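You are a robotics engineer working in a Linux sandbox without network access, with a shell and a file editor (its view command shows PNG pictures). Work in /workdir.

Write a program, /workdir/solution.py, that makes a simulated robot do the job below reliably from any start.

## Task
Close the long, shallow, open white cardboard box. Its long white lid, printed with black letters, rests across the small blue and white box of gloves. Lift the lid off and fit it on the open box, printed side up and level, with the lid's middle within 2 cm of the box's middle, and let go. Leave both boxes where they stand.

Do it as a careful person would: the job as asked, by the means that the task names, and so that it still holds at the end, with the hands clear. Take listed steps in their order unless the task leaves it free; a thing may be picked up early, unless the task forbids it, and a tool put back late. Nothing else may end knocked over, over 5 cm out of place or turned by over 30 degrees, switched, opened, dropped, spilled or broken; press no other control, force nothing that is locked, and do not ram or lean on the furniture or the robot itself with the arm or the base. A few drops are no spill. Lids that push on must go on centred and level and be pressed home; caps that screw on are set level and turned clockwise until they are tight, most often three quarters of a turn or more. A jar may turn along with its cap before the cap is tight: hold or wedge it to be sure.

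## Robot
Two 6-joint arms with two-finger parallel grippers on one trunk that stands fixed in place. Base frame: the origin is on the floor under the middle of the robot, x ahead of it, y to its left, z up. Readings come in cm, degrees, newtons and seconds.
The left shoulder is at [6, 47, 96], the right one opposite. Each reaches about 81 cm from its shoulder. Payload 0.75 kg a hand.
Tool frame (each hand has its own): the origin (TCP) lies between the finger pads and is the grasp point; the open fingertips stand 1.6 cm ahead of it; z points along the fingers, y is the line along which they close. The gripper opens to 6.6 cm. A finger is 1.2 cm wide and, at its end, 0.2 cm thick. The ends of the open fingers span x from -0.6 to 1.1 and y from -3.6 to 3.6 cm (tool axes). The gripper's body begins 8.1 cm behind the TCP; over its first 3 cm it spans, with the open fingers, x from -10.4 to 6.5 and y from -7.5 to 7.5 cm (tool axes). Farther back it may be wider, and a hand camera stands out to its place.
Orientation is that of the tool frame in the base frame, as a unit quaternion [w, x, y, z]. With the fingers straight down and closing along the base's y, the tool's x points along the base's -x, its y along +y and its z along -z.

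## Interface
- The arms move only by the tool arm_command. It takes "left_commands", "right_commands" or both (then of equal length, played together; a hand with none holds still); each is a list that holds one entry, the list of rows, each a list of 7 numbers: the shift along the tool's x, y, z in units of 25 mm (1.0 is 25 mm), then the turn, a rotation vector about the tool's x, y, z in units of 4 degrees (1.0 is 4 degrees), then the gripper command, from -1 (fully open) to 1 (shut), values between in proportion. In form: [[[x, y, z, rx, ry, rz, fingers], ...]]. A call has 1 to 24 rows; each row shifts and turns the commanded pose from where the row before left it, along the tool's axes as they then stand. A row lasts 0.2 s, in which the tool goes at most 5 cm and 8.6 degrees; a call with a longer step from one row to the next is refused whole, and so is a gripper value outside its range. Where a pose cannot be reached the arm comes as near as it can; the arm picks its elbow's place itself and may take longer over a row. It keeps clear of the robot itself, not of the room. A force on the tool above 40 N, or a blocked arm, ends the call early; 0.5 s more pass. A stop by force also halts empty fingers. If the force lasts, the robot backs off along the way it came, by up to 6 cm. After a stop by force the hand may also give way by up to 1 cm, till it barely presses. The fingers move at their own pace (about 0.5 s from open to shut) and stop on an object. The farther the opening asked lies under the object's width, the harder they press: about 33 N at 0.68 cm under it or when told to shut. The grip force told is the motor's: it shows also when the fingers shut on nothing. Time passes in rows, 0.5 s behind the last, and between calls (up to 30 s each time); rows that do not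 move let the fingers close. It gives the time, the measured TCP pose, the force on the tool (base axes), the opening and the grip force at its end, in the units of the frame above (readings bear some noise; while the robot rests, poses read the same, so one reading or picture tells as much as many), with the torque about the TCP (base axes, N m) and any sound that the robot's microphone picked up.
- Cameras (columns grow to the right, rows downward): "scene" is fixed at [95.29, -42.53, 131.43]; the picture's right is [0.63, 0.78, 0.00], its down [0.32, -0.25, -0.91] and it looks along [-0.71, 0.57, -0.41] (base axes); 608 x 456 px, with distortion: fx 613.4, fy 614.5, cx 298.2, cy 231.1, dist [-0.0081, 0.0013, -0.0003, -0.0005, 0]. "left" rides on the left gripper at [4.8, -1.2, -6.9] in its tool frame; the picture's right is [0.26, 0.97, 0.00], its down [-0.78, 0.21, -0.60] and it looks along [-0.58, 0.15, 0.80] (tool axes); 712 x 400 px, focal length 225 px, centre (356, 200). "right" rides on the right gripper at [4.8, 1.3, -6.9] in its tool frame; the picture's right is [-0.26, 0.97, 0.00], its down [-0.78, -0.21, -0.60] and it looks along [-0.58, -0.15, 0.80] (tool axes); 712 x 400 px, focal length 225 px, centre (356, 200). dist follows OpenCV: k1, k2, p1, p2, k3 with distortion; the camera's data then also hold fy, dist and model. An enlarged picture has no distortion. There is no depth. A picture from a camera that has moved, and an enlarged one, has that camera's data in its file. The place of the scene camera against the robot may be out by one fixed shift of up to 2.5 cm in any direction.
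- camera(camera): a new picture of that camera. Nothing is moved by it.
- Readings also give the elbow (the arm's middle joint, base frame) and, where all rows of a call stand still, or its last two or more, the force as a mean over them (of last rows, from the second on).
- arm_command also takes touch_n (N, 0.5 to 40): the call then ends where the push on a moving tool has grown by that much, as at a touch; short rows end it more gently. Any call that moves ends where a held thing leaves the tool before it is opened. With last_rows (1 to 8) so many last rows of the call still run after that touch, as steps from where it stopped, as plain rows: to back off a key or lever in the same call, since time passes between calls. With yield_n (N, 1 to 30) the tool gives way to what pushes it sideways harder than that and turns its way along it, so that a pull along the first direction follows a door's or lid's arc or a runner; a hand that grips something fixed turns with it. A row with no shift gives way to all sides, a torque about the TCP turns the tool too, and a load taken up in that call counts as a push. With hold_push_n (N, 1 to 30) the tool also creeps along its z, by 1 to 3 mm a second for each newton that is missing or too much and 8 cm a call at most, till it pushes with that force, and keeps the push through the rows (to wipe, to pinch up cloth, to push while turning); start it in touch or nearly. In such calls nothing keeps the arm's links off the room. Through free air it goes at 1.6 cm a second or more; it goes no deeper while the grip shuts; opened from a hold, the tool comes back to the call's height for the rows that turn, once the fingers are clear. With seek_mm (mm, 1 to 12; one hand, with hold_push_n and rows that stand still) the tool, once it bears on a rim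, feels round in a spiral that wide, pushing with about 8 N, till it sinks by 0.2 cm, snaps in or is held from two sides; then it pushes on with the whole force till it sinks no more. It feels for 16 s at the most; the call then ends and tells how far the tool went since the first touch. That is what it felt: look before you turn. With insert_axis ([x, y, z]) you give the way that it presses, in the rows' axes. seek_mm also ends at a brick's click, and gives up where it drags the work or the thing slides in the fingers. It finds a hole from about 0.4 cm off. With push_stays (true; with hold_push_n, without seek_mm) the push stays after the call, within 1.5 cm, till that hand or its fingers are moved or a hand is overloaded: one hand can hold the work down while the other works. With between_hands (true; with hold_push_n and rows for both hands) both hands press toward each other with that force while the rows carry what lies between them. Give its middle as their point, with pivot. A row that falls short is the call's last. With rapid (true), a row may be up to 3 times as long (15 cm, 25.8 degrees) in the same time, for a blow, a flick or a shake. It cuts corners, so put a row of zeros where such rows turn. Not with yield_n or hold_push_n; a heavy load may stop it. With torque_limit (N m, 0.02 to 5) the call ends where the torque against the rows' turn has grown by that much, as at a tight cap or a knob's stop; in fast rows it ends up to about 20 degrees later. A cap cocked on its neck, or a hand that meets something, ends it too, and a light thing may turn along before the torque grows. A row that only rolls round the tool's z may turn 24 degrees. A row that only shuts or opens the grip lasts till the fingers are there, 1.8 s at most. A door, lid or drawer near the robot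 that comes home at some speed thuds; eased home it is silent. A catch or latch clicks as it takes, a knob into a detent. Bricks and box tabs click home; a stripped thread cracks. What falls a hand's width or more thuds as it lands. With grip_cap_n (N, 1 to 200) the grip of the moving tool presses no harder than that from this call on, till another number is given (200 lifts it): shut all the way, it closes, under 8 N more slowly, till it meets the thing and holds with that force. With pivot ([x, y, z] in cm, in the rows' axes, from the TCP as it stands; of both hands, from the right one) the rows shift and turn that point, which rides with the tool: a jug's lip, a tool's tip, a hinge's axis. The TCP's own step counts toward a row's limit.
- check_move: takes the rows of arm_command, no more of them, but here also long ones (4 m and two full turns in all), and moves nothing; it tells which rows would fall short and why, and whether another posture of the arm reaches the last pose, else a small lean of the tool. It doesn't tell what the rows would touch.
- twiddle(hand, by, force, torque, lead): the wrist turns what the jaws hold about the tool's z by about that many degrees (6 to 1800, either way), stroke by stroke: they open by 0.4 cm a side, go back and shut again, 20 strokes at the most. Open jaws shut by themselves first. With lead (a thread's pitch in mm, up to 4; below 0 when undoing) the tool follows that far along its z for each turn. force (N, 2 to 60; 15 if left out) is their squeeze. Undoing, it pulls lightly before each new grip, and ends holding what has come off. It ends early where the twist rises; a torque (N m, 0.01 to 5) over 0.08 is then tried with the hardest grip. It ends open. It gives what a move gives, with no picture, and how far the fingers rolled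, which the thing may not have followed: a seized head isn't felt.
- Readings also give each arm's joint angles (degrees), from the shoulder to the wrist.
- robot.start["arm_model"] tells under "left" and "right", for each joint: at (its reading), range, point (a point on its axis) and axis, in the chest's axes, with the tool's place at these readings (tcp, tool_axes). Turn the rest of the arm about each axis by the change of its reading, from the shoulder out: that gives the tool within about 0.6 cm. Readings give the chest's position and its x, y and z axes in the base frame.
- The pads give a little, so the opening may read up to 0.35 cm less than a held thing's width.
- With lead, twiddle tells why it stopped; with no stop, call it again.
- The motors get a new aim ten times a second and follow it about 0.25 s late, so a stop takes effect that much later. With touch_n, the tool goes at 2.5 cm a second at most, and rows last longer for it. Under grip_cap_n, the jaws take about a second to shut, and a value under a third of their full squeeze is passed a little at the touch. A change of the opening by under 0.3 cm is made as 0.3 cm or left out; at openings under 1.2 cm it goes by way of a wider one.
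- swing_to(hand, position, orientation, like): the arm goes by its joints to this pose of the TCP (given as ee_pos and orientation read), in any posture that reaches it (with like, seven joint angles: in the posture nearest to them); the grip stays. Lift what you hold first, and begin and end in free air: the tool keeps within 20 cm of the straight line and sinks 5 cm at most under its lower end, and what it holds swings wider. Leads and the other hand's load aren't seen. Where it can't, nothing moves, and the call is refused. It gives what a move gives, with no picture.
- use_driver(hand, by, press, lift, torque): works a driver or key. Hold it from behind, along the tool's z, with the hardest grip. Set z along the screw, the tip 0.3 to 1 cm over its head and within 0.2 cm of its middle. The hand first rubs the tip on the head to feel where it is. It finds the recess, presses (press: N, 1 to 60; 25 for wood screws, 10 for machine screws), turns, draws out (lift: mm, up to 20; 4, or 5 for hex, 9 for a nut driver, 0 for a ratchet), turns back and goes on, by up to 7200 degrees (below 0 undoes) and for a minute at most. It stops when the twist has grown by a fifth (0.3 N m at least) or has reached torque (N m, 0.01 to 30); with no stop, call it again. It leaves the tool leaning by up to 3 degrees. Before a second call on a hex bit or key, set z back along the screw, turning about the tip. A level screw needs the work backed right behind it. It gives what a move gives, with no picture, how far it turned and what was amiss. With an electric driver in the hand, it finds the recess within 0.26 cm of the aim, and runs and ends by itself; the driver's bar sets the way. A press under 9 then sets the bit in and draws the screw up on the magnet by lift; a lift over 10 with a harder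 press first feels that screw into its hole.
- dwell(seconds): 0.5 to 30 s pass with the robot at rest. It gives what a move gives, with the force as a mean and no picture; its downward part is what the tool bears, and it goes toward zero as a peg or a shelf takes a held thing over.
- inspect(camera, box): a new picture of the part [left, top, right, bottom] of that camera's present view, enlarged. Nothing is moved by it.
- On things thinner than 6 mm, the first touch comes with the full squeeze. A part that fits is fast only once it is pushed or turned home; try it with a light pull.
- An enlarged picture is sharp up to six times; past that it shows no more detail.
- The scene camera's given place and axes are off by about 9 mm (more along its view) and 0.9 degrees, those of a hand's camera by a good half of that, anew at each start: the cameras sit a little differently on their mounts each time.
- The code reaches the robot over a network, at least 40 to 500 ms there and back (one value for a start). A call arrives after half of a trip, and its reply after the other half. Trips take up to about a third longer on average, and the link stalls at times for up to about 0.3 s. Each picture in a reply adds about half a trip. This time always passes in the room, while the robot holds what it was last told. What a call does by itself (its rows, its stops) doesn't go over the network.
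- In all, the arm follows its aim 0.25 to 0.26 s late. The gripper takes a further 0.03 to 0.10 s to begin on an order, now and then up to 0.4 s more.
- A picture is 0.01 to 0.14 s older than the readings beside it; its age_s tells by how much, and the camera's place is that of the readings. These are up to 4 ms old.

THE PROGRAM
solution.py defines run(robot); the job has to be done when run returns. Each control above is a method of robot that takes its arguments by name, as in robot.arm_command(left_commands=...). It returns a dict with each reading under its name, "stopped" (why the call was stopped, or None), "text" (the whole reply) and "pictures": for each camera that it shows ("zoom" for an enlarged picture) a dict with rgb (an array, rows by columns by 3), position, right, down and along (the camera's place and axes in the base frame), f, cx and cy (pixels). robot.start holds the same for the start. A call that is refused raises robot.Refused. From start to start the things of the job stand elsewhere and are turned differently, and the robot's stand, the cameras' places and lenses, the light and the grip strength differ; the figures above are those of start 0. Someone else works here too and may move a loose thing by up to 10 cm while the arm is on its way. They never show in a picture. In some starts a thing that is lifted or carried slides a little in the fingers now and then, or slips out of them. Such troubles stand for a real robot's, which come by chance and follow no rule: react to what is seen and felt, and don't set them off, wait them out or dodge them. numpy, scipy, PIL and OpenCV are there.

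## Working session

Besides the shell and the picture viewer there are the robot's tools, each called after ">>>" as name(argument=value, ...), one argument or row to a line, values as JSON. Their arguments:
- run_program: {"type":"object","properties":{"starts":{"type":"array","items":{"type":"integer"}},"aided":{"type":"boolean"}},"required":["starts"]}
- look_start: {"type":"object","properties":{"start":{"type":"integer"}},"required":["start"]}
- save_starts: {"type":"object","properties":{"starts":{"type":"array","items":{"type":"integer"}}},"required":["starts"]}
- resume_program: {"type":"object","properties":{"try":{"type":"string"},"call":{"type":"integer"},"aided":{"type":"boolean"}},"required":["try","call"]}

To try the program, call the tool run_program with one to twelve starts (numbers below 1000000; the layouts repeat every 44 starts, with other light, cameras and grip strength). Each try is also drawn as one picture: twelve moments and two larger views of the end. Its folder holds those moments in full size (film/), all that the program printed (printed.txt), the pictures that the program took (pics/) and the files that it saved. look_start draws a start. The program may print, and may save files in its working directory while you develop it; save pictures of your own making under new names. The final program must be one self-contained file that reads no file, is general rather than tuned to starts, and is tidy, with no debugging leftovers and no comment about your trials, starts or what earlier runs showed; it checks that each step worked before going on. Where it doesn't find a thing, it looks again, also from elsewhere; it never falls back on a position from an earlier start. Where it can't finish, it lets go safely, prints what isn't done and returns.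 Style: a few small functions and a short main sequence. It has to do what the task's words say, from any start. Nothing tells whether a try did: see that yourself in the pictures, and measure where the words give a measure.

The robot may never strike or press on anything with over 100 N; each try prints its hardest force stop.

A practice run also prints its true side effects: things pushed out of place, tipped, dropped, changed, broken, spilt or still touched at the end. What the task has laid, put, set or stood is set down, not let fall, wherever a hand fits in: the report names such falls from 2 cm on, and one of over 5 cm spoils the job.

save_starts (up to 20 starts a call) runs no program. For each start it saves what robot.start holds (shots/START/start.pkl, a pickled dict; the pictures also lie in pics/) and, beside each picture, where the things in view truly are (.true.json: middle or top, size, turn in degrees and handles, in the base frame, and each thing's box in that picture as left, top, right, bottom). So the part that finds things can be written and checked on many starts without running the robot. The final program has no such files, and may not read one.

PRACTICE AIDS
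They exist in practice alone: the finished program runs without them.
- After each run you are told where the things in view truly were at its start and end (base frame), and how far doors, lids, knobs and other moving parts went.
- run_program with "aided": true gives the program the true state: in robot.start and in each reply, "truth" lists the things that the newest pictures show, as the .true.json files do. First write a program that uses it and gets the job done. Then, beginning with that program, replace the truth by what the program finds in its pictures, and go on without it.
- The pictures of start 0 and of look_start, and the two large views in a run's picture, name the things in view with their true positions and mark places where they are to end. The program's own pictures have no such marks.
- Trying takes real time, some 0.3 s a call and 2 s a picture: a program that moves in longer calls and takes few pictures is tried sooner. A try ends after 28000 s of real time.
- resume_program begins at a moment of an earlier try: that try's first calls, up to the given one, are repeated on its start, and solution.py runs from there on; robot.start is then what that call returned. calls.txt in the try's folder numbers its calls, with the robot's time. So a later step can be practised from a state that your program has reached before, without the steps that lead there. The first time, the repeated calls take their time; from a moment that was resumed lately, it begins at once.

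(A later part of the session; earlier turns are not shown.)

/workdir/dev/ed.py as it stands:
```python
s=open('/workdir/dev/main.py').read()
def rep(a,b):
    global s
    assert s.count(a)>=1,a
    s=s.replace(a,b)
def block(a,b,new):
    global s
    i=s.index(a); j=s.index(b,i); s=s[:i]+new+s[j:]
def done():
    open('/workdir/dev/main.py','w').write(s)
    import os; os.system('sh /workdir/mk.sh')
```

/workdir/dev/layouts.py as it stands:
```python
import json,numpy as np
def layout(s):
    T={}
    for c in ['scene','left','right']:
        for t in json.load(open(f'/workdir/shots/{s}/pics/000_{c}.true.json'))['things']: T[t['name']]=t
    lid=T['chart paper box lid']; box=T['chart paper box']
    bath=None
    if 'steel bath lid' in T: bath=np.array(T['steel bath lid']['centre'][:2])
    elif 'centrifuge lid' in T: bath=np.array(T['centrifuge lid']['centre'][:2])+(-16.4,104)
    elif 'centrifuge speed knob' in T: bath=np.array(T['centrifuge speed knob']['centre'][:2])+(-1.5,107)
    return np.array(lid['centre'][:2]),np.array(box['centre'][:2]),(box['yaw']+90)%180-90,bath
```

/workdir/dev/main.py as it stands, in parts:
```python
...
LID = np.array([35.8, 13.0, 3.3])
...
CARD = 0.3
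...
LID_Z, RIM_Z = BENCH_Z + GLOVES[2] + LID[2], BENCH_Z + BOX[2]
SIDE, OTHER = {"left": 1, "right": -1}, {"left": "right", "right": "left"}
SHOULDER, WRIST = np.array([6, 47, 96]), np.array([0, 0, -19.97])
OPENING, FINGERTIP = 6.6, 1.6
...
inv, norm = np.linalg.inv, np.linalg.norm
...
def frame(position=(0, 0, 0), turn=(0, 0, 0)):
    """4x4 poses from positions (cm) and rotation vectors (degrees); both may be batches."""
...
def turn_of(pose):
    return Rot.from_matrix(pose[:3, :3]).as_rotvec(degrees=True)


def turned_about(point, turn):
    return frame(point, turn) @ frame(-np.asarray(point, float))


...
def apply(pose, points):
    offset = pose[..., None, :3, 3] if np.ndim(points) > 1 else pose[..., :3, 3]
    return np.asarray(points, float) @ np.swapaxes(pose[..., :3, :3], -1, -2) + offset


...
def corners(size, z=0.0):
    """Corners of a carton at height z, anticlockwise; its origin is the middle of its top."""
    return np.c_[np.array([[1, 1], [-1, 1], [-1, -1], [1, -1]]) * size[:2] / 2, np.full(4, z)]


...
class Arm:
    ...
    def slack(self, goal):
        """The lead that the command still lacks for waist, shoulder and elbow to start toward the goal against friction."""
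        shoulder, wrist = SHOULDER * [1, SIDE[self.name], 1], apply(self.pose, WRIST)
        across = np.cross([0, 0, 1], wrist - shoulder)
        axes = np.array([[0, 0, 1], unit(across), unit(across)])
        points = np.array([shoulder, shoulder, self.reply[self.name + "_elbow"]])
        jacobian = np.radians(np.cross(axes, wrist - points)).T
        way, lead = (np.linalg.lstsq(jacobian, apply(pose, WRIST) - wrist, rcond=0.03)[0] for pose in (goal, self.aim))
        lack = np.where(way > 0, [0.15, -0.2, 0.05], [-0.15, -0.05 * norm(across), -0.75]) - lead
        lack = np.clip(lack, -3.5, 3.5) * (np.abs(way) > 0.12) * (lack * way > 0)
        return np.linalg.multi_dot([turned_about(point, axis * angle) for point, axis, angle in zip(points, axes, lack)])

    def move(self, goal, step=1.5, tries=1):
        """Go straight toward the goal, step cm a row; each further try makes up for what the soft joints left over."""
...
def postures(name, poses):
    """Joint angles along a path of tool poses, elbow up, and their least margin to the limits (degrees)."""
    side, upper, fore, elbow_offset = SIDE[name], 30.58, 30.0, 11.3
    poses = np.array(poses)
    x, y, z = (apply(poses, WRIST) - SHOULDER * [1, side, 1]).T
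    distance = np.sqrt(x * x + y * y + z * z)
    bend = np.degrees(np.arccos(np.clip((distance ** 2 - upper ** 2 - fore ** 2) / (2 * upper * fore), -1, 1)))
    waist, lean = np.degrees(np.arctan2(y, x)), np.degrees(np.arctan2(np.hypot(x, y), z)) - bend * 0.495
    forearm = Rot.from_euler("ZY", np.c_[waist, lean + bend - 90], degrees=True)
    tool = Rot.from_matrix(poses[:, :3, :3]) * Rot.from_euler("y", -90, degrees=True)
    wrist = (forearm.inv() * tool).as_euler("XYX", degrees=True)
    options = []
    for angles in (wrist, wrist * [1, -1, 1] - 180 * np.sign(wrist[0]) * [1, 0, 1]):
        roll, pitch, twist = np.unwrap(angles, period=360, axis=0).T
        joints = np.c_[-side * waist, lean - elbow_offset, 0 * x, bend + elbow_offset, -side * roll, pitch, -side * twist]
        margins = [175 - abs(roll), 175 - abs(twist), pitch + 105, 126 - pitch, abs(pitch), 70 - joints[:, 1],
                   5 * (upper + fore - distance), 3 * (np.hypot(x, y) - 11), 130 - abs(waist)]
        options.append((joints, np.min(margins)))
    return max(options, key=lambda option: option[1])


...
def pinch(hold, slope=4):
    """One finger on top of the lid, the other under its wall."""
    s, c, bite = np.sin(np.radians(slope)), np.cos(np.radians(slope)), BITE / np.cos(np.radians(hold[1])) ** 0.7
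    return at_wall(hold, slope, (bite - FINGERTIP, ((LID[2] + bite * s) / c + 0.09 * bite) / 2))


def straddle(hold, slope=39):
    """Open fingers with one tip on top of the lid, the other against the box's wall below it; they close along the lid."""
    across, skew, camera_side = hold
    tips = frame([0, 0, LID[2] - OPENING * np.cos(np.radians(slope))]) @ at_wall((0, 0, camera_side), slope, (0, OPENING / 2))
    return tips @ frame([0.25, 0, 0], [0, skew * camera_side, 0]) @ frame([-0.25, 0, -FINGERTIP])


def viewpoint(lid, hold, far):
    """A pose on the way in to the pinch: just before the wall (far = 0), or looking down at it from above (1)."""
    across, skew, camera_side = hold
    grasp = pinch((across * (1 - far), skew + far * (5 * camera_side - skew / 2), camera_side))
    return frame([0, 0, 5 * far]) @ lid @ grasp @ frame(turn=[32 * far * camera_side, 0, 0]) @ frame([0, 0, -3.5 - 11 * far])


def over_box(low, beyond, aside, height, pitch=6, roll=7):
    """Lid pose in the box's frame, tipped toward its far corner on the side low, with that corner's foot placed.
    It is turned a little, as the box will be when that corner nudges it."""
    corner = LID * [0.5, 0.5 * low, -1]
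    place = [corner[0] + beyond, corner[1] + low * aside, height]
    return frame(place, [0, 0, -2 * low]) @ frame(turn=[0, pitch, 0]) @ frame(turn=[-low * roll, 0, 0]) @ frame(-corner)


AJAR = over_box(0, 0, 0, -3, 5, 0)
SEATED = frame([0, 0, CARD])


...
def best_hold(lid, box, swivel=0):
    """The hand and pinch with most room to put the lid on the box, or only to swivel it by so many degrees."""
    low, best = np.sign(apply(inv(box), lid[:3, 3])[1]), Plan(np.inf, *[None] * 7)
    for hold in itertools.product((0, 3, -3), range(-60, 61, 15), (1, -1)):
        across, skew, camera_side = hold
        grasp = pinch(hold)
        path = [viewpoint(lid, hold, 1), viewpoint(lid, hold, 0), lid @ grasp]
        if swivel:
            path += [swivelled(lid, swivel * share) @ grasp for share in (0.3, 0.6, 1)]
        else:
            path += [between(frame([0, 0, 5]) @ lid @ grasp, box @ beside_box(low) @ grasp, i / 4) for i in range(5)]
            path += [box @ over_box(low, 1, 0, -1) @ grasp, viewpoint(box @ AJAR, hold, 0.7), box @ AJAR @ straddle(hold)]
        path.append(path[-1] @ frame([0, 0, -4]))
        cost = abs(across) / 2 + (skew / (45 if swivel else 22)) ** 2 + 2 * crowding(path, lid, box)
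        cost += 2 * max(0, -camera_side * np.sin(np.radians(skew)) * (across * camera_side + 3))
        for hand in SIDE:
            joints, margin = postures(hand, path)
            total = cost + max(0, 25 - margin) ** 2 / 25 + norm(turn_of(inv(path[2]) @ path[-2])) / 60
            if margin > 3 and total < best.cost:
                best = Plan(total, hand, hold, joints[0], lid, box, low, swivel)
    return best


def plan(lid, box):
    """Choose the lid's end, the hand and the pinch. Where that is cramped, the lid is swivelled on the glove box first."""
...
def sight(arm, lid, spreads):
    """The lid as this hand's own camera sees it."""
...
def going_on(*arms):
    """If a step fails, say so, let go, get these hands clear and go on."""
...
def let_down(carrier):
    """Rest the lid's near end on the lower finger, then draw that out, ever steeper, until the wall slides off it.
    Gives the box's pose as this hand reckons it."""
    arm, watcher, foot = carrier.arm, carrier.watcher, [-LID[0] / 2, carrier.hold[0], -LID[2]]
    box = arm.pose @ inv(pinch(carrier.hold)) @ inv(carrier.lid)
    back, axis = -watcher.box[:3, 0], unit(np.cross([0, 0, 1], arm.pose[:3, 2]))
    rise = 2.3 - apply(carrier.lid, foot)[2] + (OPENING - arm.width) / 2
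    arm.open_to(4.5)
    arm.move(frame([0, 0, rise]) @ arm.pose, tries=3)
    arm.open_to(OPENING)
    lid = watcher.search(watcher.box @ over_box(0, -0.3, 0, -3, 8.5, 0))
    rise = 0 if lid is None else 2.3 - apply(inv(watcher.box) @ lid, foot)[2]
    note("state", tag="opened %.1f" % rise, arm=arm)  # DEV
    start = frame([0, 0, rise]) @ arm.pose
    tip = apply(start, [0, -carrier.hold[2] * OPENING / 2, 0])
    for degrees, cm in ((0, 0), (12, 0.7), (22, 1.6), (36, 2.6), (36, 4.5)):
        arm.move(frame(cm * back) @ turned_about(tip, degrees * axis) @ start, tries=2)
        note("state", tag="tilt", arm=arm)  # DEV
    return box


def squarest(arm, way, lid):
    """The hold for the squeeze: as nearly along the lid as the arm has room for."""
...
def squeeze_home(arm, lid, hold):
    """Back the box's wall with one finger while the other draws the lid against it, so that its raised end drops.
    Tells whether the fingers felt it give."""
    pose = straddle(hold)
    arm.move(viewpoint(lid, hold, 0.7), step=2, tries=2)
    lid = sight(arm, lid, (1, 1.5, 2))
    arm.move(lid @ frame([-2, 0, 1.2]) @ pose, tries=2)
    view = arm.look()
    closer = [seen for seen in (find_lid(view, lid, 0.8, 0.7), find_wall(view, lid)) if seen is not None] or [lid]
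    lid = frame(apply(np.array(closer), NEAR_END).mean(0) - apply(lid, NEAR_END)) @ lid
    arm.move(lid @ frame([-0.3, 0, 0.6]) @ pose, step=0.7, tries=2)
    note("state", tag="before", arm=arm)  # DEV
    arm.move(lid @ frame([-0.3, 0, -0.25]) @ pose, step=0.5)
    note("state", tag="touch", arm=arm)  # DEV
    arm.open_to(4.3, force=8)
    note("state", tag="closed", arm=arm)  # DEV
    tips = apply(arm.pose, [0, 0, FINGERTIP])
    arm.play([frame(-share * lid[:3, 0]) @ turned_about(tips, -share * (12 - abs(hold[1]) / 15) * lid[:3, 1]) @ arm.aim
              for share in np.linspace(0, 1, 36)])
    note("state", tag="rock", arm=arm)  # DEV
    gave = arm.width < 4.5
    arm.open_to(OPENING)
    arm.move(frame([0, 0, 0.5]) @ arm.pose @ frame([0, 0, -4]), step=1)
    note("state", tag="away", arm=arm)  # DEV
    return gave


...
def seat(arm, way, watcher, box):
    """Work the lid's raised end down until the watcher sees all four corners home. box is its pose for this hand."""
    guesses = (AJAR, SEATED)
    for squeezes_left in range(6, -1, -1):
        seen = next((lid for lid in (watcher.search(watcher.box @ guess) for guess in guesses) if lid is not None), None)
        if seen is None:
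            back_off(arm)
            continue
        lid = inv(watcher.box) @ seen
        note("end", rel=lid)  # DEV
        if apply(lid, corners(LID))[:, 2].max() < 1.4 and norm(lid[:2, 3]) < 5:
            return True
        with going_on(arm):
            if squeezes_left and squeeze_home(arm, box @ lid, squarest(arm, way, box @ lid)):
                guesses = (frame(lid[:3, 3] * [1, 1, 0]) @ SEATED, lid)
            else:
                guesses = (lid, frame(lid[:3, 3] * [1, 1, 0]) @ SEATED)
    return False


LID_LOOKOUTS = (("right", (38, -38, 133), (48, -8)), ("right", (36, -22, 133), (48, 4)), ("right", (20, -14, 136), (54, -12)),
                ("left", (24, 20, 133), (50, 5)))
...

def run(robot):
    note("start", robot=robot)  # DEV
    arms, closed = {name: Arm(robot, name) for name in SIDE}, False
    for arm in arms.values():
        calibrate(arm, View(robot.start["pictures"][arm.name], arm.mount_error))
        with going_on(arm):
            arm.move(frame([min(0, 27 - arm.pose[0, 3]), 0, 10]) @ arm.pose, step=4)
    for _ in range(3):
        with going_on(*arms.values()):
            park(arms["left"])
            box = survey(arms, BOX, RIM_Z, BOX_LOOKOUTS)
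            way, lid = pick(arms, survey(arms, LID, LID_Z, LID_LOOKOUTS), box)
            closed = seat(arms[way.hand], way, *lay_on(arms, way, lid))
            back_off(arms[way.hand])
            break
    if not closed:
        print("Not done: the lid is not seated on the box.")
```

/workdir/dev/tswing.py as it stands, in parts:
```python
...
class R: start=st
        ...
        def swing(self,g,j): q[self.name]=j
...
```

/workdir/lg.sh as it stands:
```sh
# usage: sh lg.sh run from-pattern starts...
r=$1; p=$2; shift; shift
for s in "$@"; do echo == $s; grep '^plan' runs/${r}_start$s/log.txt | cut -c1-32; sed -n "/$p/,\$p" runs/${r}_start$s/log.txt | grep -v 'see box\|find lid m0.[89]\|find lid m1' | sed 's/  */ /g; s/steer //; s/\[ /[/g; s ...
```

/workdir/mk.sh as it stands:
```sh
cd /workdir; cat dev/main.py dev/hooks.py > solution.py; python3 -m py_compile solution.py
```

View /tmp/s.png

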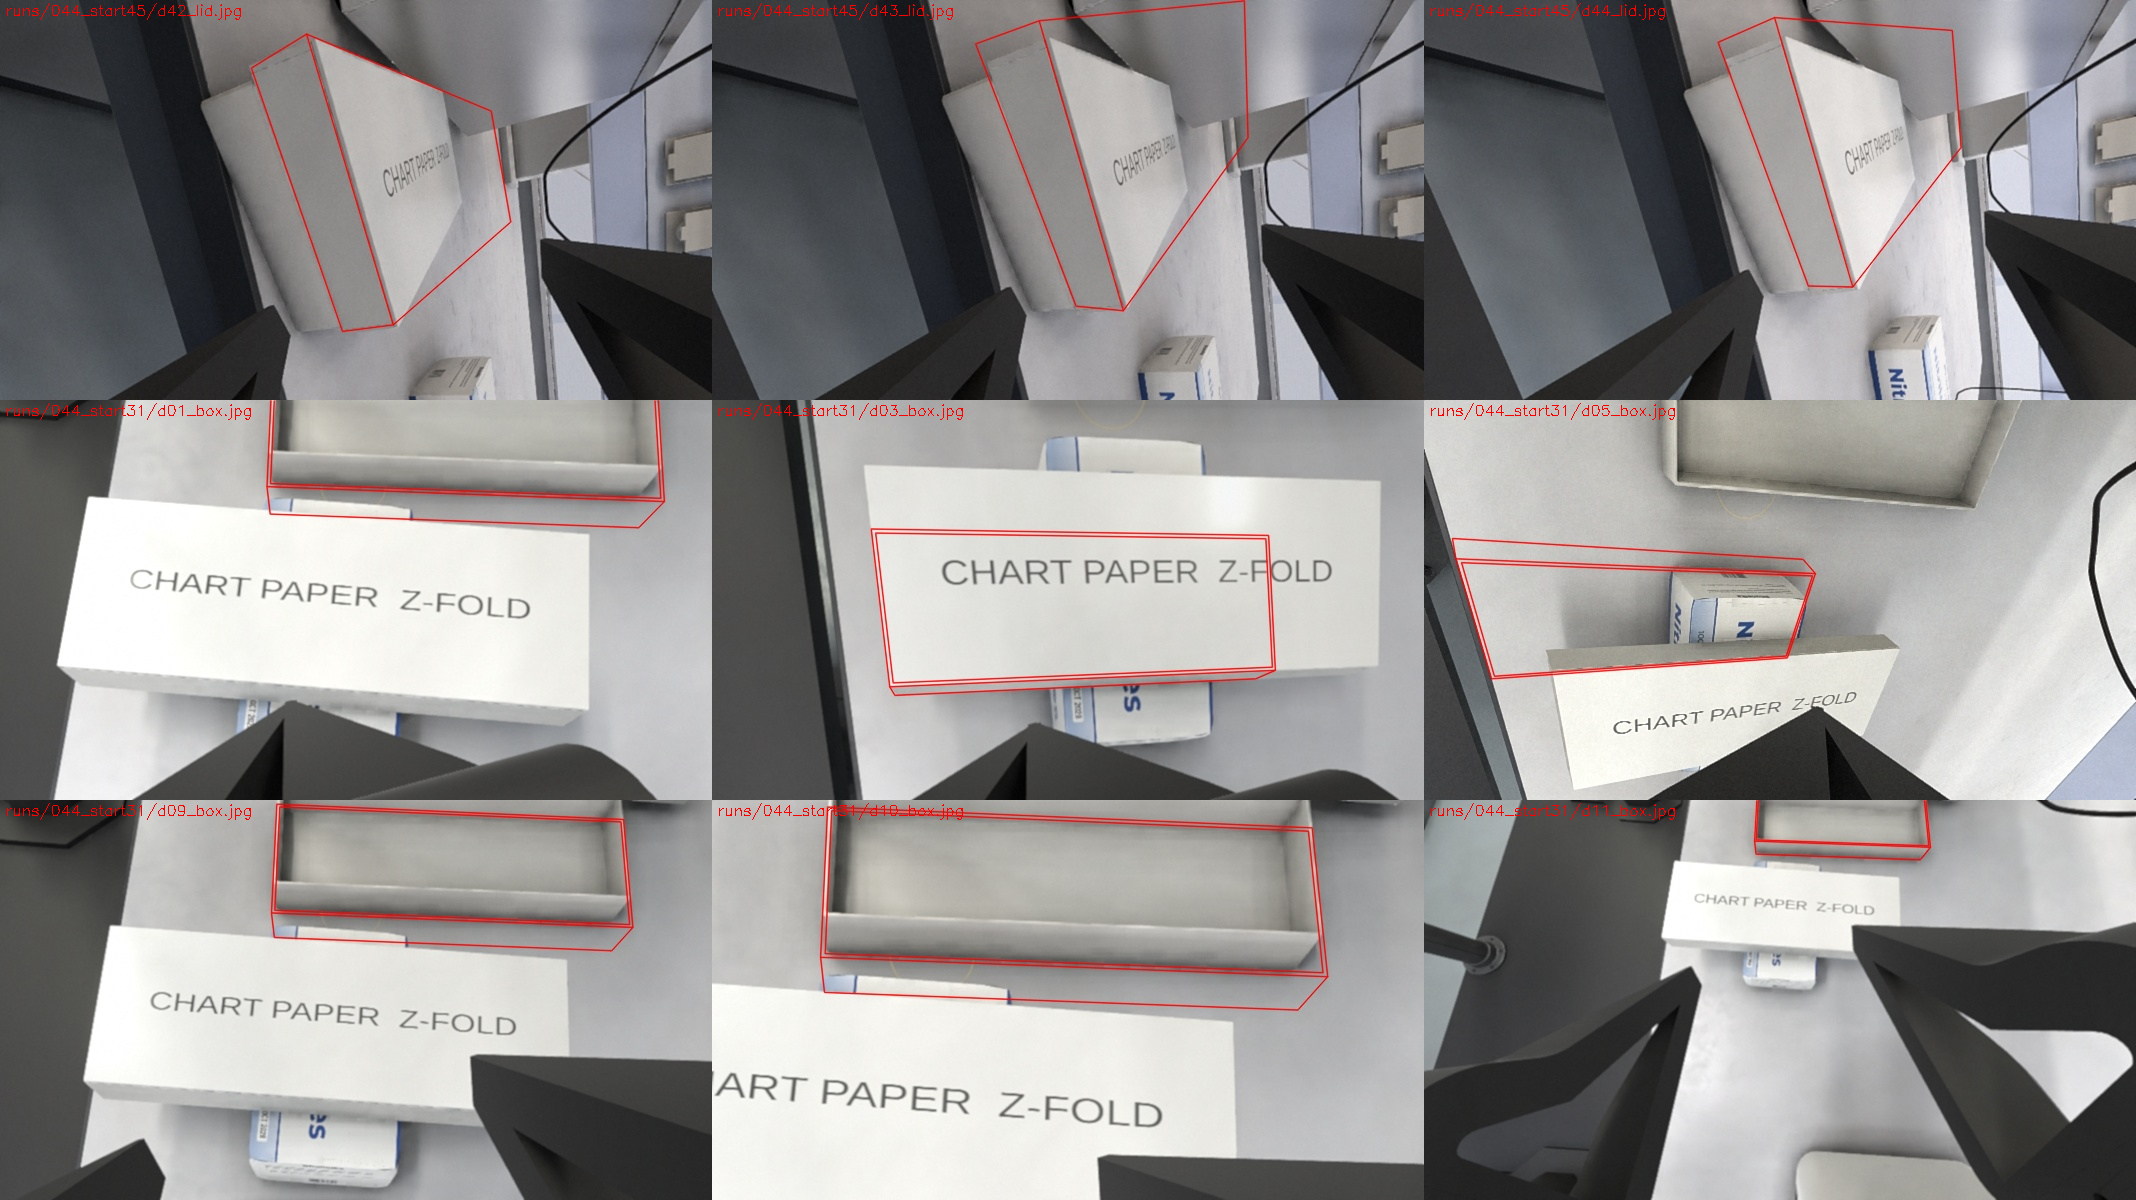

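```bash
cd /workdir; sh lg.sh 044 '^plan' 45 | sed -n '2,40p' | cut -c1-150; cat dev/refind.py | head -5; cat > dev/tplan2.py <<'E'
exec(open('/workdir/dev/refind.py').read()); exec(open('/workdir/dev/layouts.py').read())
import multiprocessing as mp
def job(s):
    global SIDE
    l,b,y,bath=layout(s); lid=frame([*l,LID_Z]); box=frame([*b,RIM_Z],[0,0,y]); o=f'{s} {l} {b} {y:.0f}:'
    w=plan(lid,box); o+=f' {w.hand} {w.hold} sw{w.swivel} c{w.cost:.1f}'
    if w.hand=='right' or w.swivel:
        class S(dict):
            def __iter__(self): return iter(['left'])
        old=SIDE; SIDE=S(old)
        try: w=plan(lid,box); o+=f' || {w.hand} {w.hold} sw{w.swivel} c{w.cost:.1f}'
        except Trouble: pass
        SIDE=old
    return o
for o in mp.Pool(2).map(job,range(32)): print(o)
E
python3 dev/tplan2.py
```

```text
plan right ((0, 30, 1), 0) [ 50.
plan right ((0, 30, 1), 0) [50.39 -12.55 99.89] ypr -2.9 0.0 0.0 [46.89 19.5 93.18] ypr 10.5 0.0 0.0
5 fingers m0.96 [0.01 -0.02 -0.] ypr -0.1 -0.2 0.1
8 near m0.81 v0.00 off [-0.27 0.42 0.19] ypr 0.0 0.2 0.0
9 near m0.72 v0.00 off [-0.1 -0.07 -0.09] ypr 1.2 -0.1 0.4
pinched 39.3 [31.06 -12.48 98.51] s3 w 3.24 33.6 L[49.0 -12.0 98.4] y0 t1 z[96.3 100.4] B[45.3 19.5] y13.0
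10 find box m0.92 sat0.00 [43.66 17.58 92.62] ypr 12.9 1.9 -2.6 
11 find box m0.92 sat0.00 [43.67 17.58 92.63] ypr 12.9 1.9 -2.6 
12 find box m0.91 sat0.00 [43.68 17.57 92.68] ypr 12.9 1.8 -2.6 
13 find box m0.89 sat0.00 [43.68 17.59 92.73] ypr 12.8 1.9 -2.6 
lifted 54.0 [31.24 -12.49 101.74] s-0 w 3.2 32.7 L[49.1 -11.8 102.3] y1 t4 z[99.5 105.2] B[45.3 19.5] y13.0
 far [-1.48 -1.87 4.7] near [-1.47 -2.68 4.73] 1.3 0.0 -2.9 gap 2.83 w 3.17 bite 2.2 L[44.3 17.0 99.5] y15 t3 z[97.4 101.6] B[45.3 19.5] y13.0
 far [-0.91 -3.01 4.9] near [-0.9 -3.41 4.63] 0.6 -0.4 -1.0 gap 1.77 w 3.13 bite 2.2 L[45.1 16.2 99.6] y14 t1 z[97.6 101.6] B[45.3 19.5] y13.0
 far [0.96 -2.17 4.6] near [0.99 -2.78 5.91] 1.0 2.1 6.6 gap 0.96 w 3.13 bite 2.2 L[46.9 17.1 100.1] y14 t7 z[97.1 103.0] B[45.3 19.5] y13.0
stands match=0.81 in_view=0.45
 far [1.01 -0.95 2.05] near [1.25 -2.36 6.02] 2.3 6.4 7.0 gap 0.80 w 3.13 bite 2.1 L[47.0 18.0 98.8] y16 t9 z[94.5 103.1] B[45.3 19.5] y13.0
 far [1.08 -0.95 2.96] near [1.32 -2.42 6.81] 2.4 6.2 7.4 gap 0.35 w 3.13 bite 2.1 L[47.0 18.0 99.6] y16 t9 z[95.4 103.9] B[45.3 19.5] y13.0
 far [0.7 -0.85 0.69] near [0.95 -2.11 4.67] 2.0 6.4 6.4 gap 0.67 w 3.13 bite 2.2 L[46.7 18.1 97.5] y15 t9 z[93.3 101.7] B[45.3 19.5] y13.0
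 far [0.68 -1.21 0.68] near [0.92 -2.21 4.69] 1.6 6.4 6.5 gap 0.70 w 3.13 bite 2.2 L[46.7 17.9 97.5] y15 t9 z[93.2 101.7] B[45.3 19.5] y13.0
 far [0.75 -0.72 1.25] near [0.97 -2.14 4.94] 2.3 5.9 6.9 gap 0.25 w 3.13 bite 2.2 L[46.7 18.2 97.9] y16 t9 z[93.8 102.0] B[45.3 19.5] y13.0
 far [0.36 -0.23 0.07] near [0.6 -1.59 3.96] 2.2 6.2 6.7 gap 0.44 w 3.1 bite 2.2 L[46.2 18.6 96.8] y16 t9 z[92.6 101.0] B[45.3 19.5] y13.0
 far [0.09 0.11 -0.73] near [0.29 -0.38 3.07] 0.8 6.1 6.7 gap 0.97 w 3.1 bite 2.2 L[45.7 19.2 95.9] y14 t8 z[91.8 100.0] B[45.3 19.6] y14.0
 far [-0.34 0.06 -0.01] near [-0.2 -0.23 3.18] 0.5 5.1 -0.3 gap 2.40 w 3.1 bite 2.3 L[45.2 19.4 96.4] y14 t5 z[93.2 99.6] B[44.9 19.4] y14.0
 far [0.31 -0.99 2.12] near [0.42 -1.98 4.73] 1.6 4.2 6.8 gap 2.75 w 3.13 bite 2.2 L[46.1 18.0 98.2] y15 t8 z[94.6 101.8] B[44.9 19.4] y14.0
 far [-0.95 -3.13 6.22] near [-0.94 -3.38 5.47] 0.4 -1.2 0.3 gap 0.45 w 3.1 bite 2.3 L[45.0 16.1 100.7] y14 t2 z[98.5 102.8] B[44.9 19.4] y14.0
27 find box m0.91 sat0.00 [43.24 17.49 92.71] ypr 13.3 1.9 -2.6 
28 find box m0.93 sat0.00 [43.24 17.52 92.79] ypr 13.3 2.0 -2.5 
29 find lid m0.48 sat0.00 [44.32 16.57 100.14] ypr 15.9 2.6 -1.0 off [0.34 -0.19 -0.68]
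 far [-1.43 -3.42 -0.03] near [-0.95 -3.54 5.82] 0.2 9.4 -0.9 gap 6.65 w 3.06 bite 1.8 L[44.8 15.8 97.7] y14 t9 z[93.1 102.3] B[44.9 19.4] y14.0
 far [-0.96 -3.28 5.74] near [-0.95 -3.41 5.14] 0.2 -1.0 -0.7 gap 0.85 w 3.06 bite 1.8 L[44.6 15.9 100.3] y14 t1 z[98.2 102.4] B[44.9 19.4] y14.0
 far [0.82 -1.82 5.1] near [0.84 -2.62 6.1] 1.3 1.6 7.1 gap 0.66 w 3.06 bite 1.7 L[46.3 17.3 100.4] y15 t7 z[97.6 103.3] B[44.9 19.4] y14.0
stands match=0.82 in_view=0.48
 far [0.91 -0.85 1.59] near [1.19 -2.34 5.75] 2.4 6.7 6.8 gap 1.31 w 3.06 bite 1.7 L[46.5 17.9 98.5] y16 t9 z[94.1 102.9] B[44.9 19.4] y14.0
 far [1.06 -1.04 2.52] near [1.3 -2.43 6.44] 2.2 6.3 6.9 gap 0.35 w 3.06 bite 1.7 L[46.6 17.8 99.3] y16 t9 z[95.0 103.6] B[44.9 19.4] y14.0
 far [0.74 -0.73 1.04] near [0.96 -1.96 4.84] 2.0 6.1 6.7 gap 0.37 w 3.06 bite 1.7 L[46.2 18.1 97.8] y16 t9 z[93.6 102.0] B[44.9 19.4] y14.0
 far [0.34 -0.35 0.02] near [0.57 -1.59 3.9] 2.0 6.2 6.6 gap 0.44 w 3.06 bite 1.8 L[45.7 18.4 96.7] y16 t9 z[92.5 100.9] B[44.9 19.4] y14.0
 far [-0.17 0.17 -1.52] near [0.05 -0.37 2.37] 0.9 6.2 7.0 gap 0.78 w 3.02 bite 1.7 L[45.0 19.1 95.3] y15 t9 z[91.0 99.6] B[44.8 19.4] y14.0
 far [-0.46 0.12 -2.88] near [-0.11 -0.39 2.09] 0.8 8.0 0.3 gap 1.07 w 3.02 bite 1.8 L[44.9 19.2 94.3] y15 t8 z[90.3 98.4] B[44.6 19.2] y14.0
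opened -0.5 130.9 [27.48 14.24 99.17] s-5 w 6.59 0.0 L[45.0 19.2 94.6] y14 t9 z[90.1 99.0] B[44.5 19.1] y14.0
import sys,pickle,glob,time
exec(open('/workdir/dev/main.py').read()); exec(open('/workdir/dev/hooks.py').read()); last={}
def note(w,**k): last.update(k)
def load(f):
    d=pickle.load(open(f,'rb')); v=View(d['pic'],np.eye(4)); v.pose=d['pose']; D['truth']=d['truth']; return v,d
0 [54.  -5.1] [44.8 19.5] 10: left (0, -15, -1) sw0 c1.7
1 [ 49. -12.] [45.3 19.5] 13: right (0, 15, 1) sw0 c1.8 || left (0, -30, -1) sw0 c3.3
2 [54. -9.] [65.2 16.2] -5: right (0, 30, 1) sw-20 c5.2 || left (0, -30, -1) sw-20 c5.2
3 [ 44.3 -13. ] [52.2 20. ] 28: right (3, 15, -1) sw0 c2.8 || left (0, -45, -1) sw0 c5.0
4 [44.  -7.9] [39.  19.4] -22: left (0, -30, -1) sw-20 c10.1 || left (0, -30, -1) sw-20 c10.1
5 [ 41. -18.] [40.1 21.8] -1: left (0, -60, -1) sw-35 c7.2 || left (0, -60, -1) sw-35 c7.2
6 [ 49.  -13.7] [44.  12.2] 21: right (0, 0, -1) sw0 c0.7 || left (0, -45, -1) sw0 c5.0
7 [59.2 -3. ] [51.9 26.8] 6: left (0, 0, -1) sw0 c0.9
8 [49.  -9.8] [44.2 17.5] 8: right (0, 15, 1) sw0 c2.0 || left (0, -30, -1) sw0 c2.6
9 [ 50.6 -13. ] [54.6 21.8] -31: left (0, -45, -1) sw-35 c9.8 || left (0, -45, -1) sw-35 c9.8
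10 [ 49.  -16.3] [50.3 14.6] -26: right (0, 15, -1) sw-35 c6.5 || left (0, -60, -1) sw-35 c6.5
11 [ 62.3 -13. ] [49.6 11.2] 1: right (0, 15, 1) sw0 c1.1 || left (-3, -45, -1) sw-20 c8.2
12 [51.4 -8. ] [38.6 23.7] -6: right (0, 30, 1) sw-20 c8.5 || left (0, -30, -1) sw-20 c8.5
13 [49.  -7.2] [50.  17.5] -21: right (0, 30, 1) sw-20 c5.2 || left (0, -30, -1) sw-20 c5.2
14 [39.1 -8. ] [41.3 24.8] -10: left (0, -45, -1) sw-20 c7.4 || left (0, -45, -1) sw-20 c7.4
15 [ 42.1 -18. ] [53.6  6. ] -18: right (3, 15, -1) sw-35 c6.8 || left (0, -60, -1) sw-20 c8.5
16 [49.  -4.5] [46.9 22.5] -12: right (0, 30, 1) sw-20 c5.2 || left (0, -30, -1) sw-20 c5.2
17 [54.8 -8. ] [64.1 12.4] 6: right (3, 30, -1) sw0 c4.2 || left (0, -15, -1) sw-20 c4.8
18 [ 49.  -20.8] [46.  15.5] 80: right (0, -30, -1) sw20 c13.0
19 [ 63.2 -18. ] [57.3 10.2] -22: right (0, 30, 1) sw-35 c8.7 || left (0, -60, -1) sw-35 c14.6
20 [49.  -1.2] [56.5 22.1] -8: left (0, -15, -1) sw-20 c5.4 || left (0, -15, -1) sw-20 c5.4
21 [ 49.  -10.3] [60.9 16.4] 11: right (0, 0, -1) sw-20 c4.7 || left (0, -30, -1) sw-20 c4.9
22 [ 56.9 -13. ] [47.2 14. ] -26: right (0, 0, -1) sw-20 c5.3 || left (0, -45, -1) sw-20 c5.8
23 [49.  -8.4] [53.6 18.7] -5: left (0, -15, -1) sw0 c3.8
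24 [54.  -4.8] [49.9 24.4] 13: left (0, -15, -1) sw0 c1.2
25 [44.   0.4] [35.8 31.3] -16: left (0, -30, -1) sw-20 c21.3 || left (0, -30, -1) sw-20 c21.3
26 [39.2 -8. ] [43.3 19.5] -15: left (0, -45, -1) sw-20 c5.4 || left (0, -45, -1) sw-20 c5.4
27 [54.  -1.8] [49.8 17.6] -2: left (0, -15, -1) sw0 c1.1
28 [ 64.9 -18. ] [62.7 13.4] -28: right (0, 30, 1) sw-35 c10.4 || left (0, -60, -1) sw-35 c17.2
29 [54.  -9.7] [58.6 16.2] 2: right (0, 30, 1) sw-20 c5.3 || left (0, -30, -1) sw-20 c5.3
30 [ 34.3 -13. ] [39.5 24.3] 5: left (0, -60, -1) sw-20 c6.5 || left (0, -60, -1) sw-20 c6.5
31 [44.   6.5] [54.4 31.3] 2: left (0, 0, 1) sw0 c0.8
```

```bash
cd /workdir; cat > /tmp/e.py <<'E'
exec(open('/workdir/dev/ed.py').read())
rep('''            path += [box @ over_box(low, 1, 0, -1) @ grasp, viewpoint(box @ AJAR, hold, 0.7), box @ AJAR @ straddle(hold)]
''','''            path += [box @ over_box(low, 1, 0, -1) @ grasp, frame([0, 0, 1]) @ box @ AJAR @ pinch(hold, 38),
                     viewpoint(box @ AJAR, hold, 0.7), box @ AJAR @ straddle(hold)]
''')
rep('''            total = cost + max(0, 25 - margin) ** 2 / 25 + norm(turn_of(inv(path[2]) @ path[-2])) / 60
''','''            stretch = 0 if swivel else max(0, norm(apply(path[-2], WRIST) - SHOULDER[hand]) - 42)
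            total = cost + max(0, 25 - margin) ** 2 / 25 + (stretch / 6) ** 2 + norm(turn_of(inv(path[2]) @ path[-2])) / 60
''')
rep("SHOULDER, WRIST = np.array([6, 47, 96]), np.array([0, 0, -19.97])","SHOULDER, WRIST = {name: np.array([6, 47 * side, 96]) for name, side in SIDE.items()}, np.array([0, 0, -19.97])")
rep("SHOULDER * [1, SIDE[self.name], 1]","SHOULDER[self.name]")
rep("SHOULDER * [1, side, 1]","SHOULDER[name]")
rep('''    box = arm.pose @ inv(pinch(carrier.hold)) @ inv(carrier.lid)
''','''    box = frame((arm.pose - watcher.box @ carrier.lid @ pinch(carrier.hold))[:3, 3]) @ watcher.box
''')
rep('''    for degrees, cm in ((0, 0), (12, 0.7), (22, 1.6), (36, 2.6), (36, 4.5)):
        arm.move(frame(cm * back) @ turned_about(tip, degrees * axis) @ start, tries=2)
''','''    slope = -np.degrees(np.arcsin(start[2, 2]))
    for degrees, cm in ((slope, 0), (22, 0.6), (32, 1.5), (45, 2.6), (45, 4.5)):
        arm.move(frame(cm * back) @ turned_about(tip, (degrees - slope) * axis) @ start, tries=2)
''')
rep('''    arm.move(viewpoint(lid, hold, 0.7), step=2, tries=2)
    lid = sight(arm, lid, (1, 1.5, 2))
''','''    arm.move(viewpoint(lid, hold, 0.7), step=2)
    arm.swing(frame([0, 0, 1]) @ viewpoint(lid, hold, 0.7), arm.joints)
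    lid = sight(arm, lid, (1.2, 2, 3))
''')
rep('''    arm.move(frame([0, 0, 0.5]) @ arm.pose @ frame([0, 0, -4]), step=1)
''','''    for lift, back in ((0.4, 1), (0.3, 3)):
        arm.move(frame([0, 0, lift]) @ arm.pose @ frame([0, 0, -back]), step=1, tries=2)
''')
rep('''        if apply(lid, corners(LID))[:, 2].max() < 1.4 and norm(lid[:2, 3]) < 5:
            return True
        with going_on(arm):
            if squeezes_left and squeeze_home(arm, box @ lid, squarest(arm, way, box @ lid)):
                guesses = (frame(lid[:3, 3] * [1, 1, 0]) @ SEATED, lid)
            else:
                guesses = (lid, frame(lid[:3, 3] * [1, 1, 0]) @ SEATED)
''','''        if apply(lid, corners(LID))[:, 2].max() < 1.4:
            return norm(lid[:2, 3]) < 5
        if not squeezes_left or norm(lid[:2, 3]) > 3.8:
            break
        guesses = [lid, frame([*lid[:2, 3], CARD], turn_of(lid) * [0, 0, 1])]
        with going_on(arm):
            if squeeze_home(arm, box @ lid, squarest(arm, way, box @ lid)):
                guesses.reverse()
''')
rep("    guesses = (AJAR, SEATED)\n","    guesses = [AJAR, frame([0, 0, CARD])]\n")
rep("SEATED = frame([0, 0, CARD])\n","")
block("LID_LOOKOUTS =","def run(",'''LID_LOOKOUTS = (("right", (38, -38, 133), (48, -5)), ("right", (36, -22, 133), (48, 6)),
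                ("right", (20, -14, 136), (54, -10)), ("left", (24, 20, 133), (50, 5)))
BOX_LOOKOUTS = (("right", (42, -12, 130), (48, 25)), ("right", (30, -4, 133), (50, 30)),
                ("left", (24, 34, 133), (52, 24)), ("right", (36, -30, 133), (48, 0)))


''')
done()
E
python3 /tmp/e.py; python3 dev/tplan.py; cat dev/tswing.py | head -30
```

```text
0 [54.  -5.1] [44.8 19.5] 10: left (0, -15, -1) sw0 end1 c1.7 | 0s
1 [ 49. -12.] [45.3 19.5] 13: left (0, -30, -1) sw0 end1 c3.3 | 0s
2 [54. -9.] [65.2 16.2] -5: right (0, 30, 1) sw-20 end1 c7.1 | left (-3, 15, 1) sw0 end1 c3.1 | 2s
3 [ 44.3 -13. ] [52.2 20. ] 28: left (0, -45, -1) sw0 end1 c5.0 | 0s
4 [44.  -7.9] [39.  19.4] -22: left (0, -30, -1) sw-20 end1 c10.1 | left (0, 30, 1) sw0 end1 c6.0 | 2s
5 [ 41. -18.] [40.1 21.8] -1: left (0, -60, -1) sw-35 end1 c7.2 | left (0, 15, 1) sw0 end1 c1.5 | 2s
6 [ 49.  -13.7] [44.  12.2] 21: right (0, 15, 1) sw0 end1 c1.7 | 0s
7 [59.2 -3. ] [51.9 26.8] 6: left (0, 0, -1) sw0 end1 c0.9 | 0s
8 [49.  -9.8] [44.2 17.5] 8: left (0, -30, -1) sw0 end1 c2.6 | 0s
9 [ 50.6 -13. ] [54.6 21.8] -31: left (0, -45, -1) sw-35 end1 c11.5 | left (-3, 45, 1) sw0 end1 c6.5 | 3s
10 [ 49.  -16.3] [50.3 14.6] -26: right (0, 15, -1) sw-35 end1 c6.5 | left (0, 15, 1) sw0 end1 c1.1 | 2s
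11 [ 62.3 -13. ] [49.6 11.2] 1: right (0, 30, 1) sw0 end1 c4.4 | 0s
12 [51.4 -8. ] [38.6 23.7] -6: right (0, 30, 1) sw-20 end1 c8.5 | left (0, 15, 1) sw0 end1 c4.4 | 2s
13 [49.  -7.2] [50.  17.5] -21: right (0, 30, 1) sw-20 end1 c5.2 | left (0, 15, 1) sw0 end1 c1.1 | 2s
14 [39.1 -8. ] [41.3 24.8] -10: left (0, -45, -1) sw-20 end1 c7.4 | left (0, 30, 1) sw0 end1 c3.1 | 2s
15 [ 42.1 -18. ] [53.6  6. ] -18: right (3, 15, -1) sw-35 end1 c7.1 | left (0, 15, 1) sw0 end1 c1.5 | 2s
16 [49.  -4.5] [46.9 22.5] -12: right (0, 30, 1) sw-20 end1 c5.2 | left (0, 15, 1) sw0 end1 c1.1 | 2s
17 [54.8 -8. ] [64.1 12.4] 6: left (0, -15, -1) sw-20 end1 c6.0 | left (0, 0, 1) sw0 end1 c2.0 | 2s
18 [ 49.  -20.8] [46.  15.5] 80: right (0, -45, -1) sw0 end1 c13.3 | 1s
19 [ 63.2 -18. ] [57.3 10.2] -22: right (0, 30, 1) sw-35 end1 c11.1 | left (-3, 15, 1) sw0 end1 c6.5 | 3s
20 [49.  -1.2] [56.5 22.1] -8: left (0, -15, -1) sw-20 end1 c6.5 | left (0, 30, 1) sw0 end1 c2.6 | 2s
21 [ 49.  -10.3] [60.9 16.4] 11: right (0, 0, -1) sw-20 end1 c5.1 | left (0, 0, -1) sw0 end1 c1.2 | 2s
22 [ 56.9 -13. ] [47.2 14. ] -26: right (0, 0, -1) sw-20 end1 c5.3 | left (0, 15, 1) sw0 end1 c1.4 | 2s
23 [49.  -8.4] [53.6 18.7] -5: right (0, 30, 1) sw-20 end1 c4.8 | left (0, 0, 1) sw0 end1 c0.7 | 2s
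24 [54.  -4.8] [49.9 24.4] 13: left (0, -15, -1) sw0 end1 c1.2 | 0s
25 [44.   0.4] [35.8 31.3] -16: left (0, -30, -1) sw-20 end1 c21.3 | left (0, 45, 1) sw0 end1 c17.3 | 3s
26 [39.2 -8. ] [43.3 19.5] -15: left (0, -45, -1) sw-20 end1 c5.4 | left (0, 0, 1) sw0 end1 c1.1 | 2s
27 [54.  -1.8] [49.8 17.6] -2: left (0, -15, -1) sw0 end1 c1.1 | 0s
28 [ 64.9 -18. ] [62.7 13.4] -28: right (0, 45, 1) sw-50 end1 c12.4 | left (-3, 30, 1) sw0 end1 c4.1 | 2s
29 [54.  -9.7] [58.6 16.2] 2: right (0, 30, 1) sw-20 end1 c5.6 | left (0, 15, 1) sw0 end1 c1.6 | 2s
30 [ 34.3 -13. ] [39.5 24.3] 5: left (0, -60, -1) sw-20 end1 c6.5 | left (0, 0, 1) sw0 end1 c1.8 | 2s
31 [44.   6.5] [54.4 31.3] 2: left (0, 0, 1) sw0 end1 c0.8 | 0s
exec(open('/workdir/dev/refind.py').read()); exec(open('/workdir/dev/layouts.py').read())
import multiprocessing as mp
st=pickle.load(open('/workdir/shots/0/start.pkl','rb'))
def fk(name,q):
    m=st['arm_model'][name]; T=np.eye(4)
    for a,p,d in zip(m['axis'],m['point'],np.subtract(q,m['at'])): T=T@turned_about(p,np.multiply(a,d))
    return frame([0,0,96])@T@from_axes(m['tcp'],*m['tool_axes'])
HAND=np.array([[0,3.6,1.6],[0,-3.6,1.6],[0,7.5,-9],[0,-7.5,-9],[-10.4,0,-10],[6.5,0,-8],[4,0,-22],[-4,0,-22],[0,4,-22],[0,-4,-22]])
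def clear(name,a,b,lid,bath):
    P=np.vstack([apply(fk(name,a+(b-a)*t),HAND) for t in np.linspace(0,1,25)])
    cb=99 if bath is None else norm(np.maximum(0,np.c_[bath[0]-16.5-P[:,0],bath[1]-21-P[:,1],P[:,2]-123]),axis=1).min()
    L=apply(inv(lid),P); cl=norm(np.maximum(0,np.c_[abs(L[:,0])-17.9,abs(L[:,1])-6.5,L[:,2]]),axis=1).min()
    return f'b{cb:.0f}{"!" if cb<4 else ""} l{cl:.0f}{"!" if cl<3.5 else ""} z{P[:,2].min():.0f}'
class R: start=st
def parkq(n): return postures(n,[frame([PX,PY*SIDE[n],PZ],[0,LEAN,0])@from_axes([0,0,0],[-1,0,0],[0,1,0],[0,0,-1])])[0][0]
PX,PY,PZ,LEAN=map(float,sys.argv[1:5])
def job(s):
    l,b,y,bath=layout(s); lid=frame([*l,LID_Z]); box=frame([*b,RIM_Z],[0,0,y]); o=f'{s}:'
    arms={n:Arm(R,n) for n in SIDE}; q={'left':parkq('left')}
    class A(Arm):
        def swing(self,g,j): q[self.name]=j
    swing_to_view(A(R,'right'),(36,-30,133),[48,-4,LID_Z])
    for k in range(3):
        w=plan(lid,box); n=w.hand
        o+=f' {n[0]}take '+clear(n,q[n],w.joints,lid,bath)
        if not w.swivel: break
        path=[viewpoint(w.lid,w.hold,1),w.lid@pinch(w.hold)]
        lid=swivelled(w.lid,w.swivel); p=lid@pinch(w.hold)@frame([0,0,-5]); p[2,3]=116
        q[n]=postures(n,path+[p])[0][-1]
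        w2=plan(lid,box)
```

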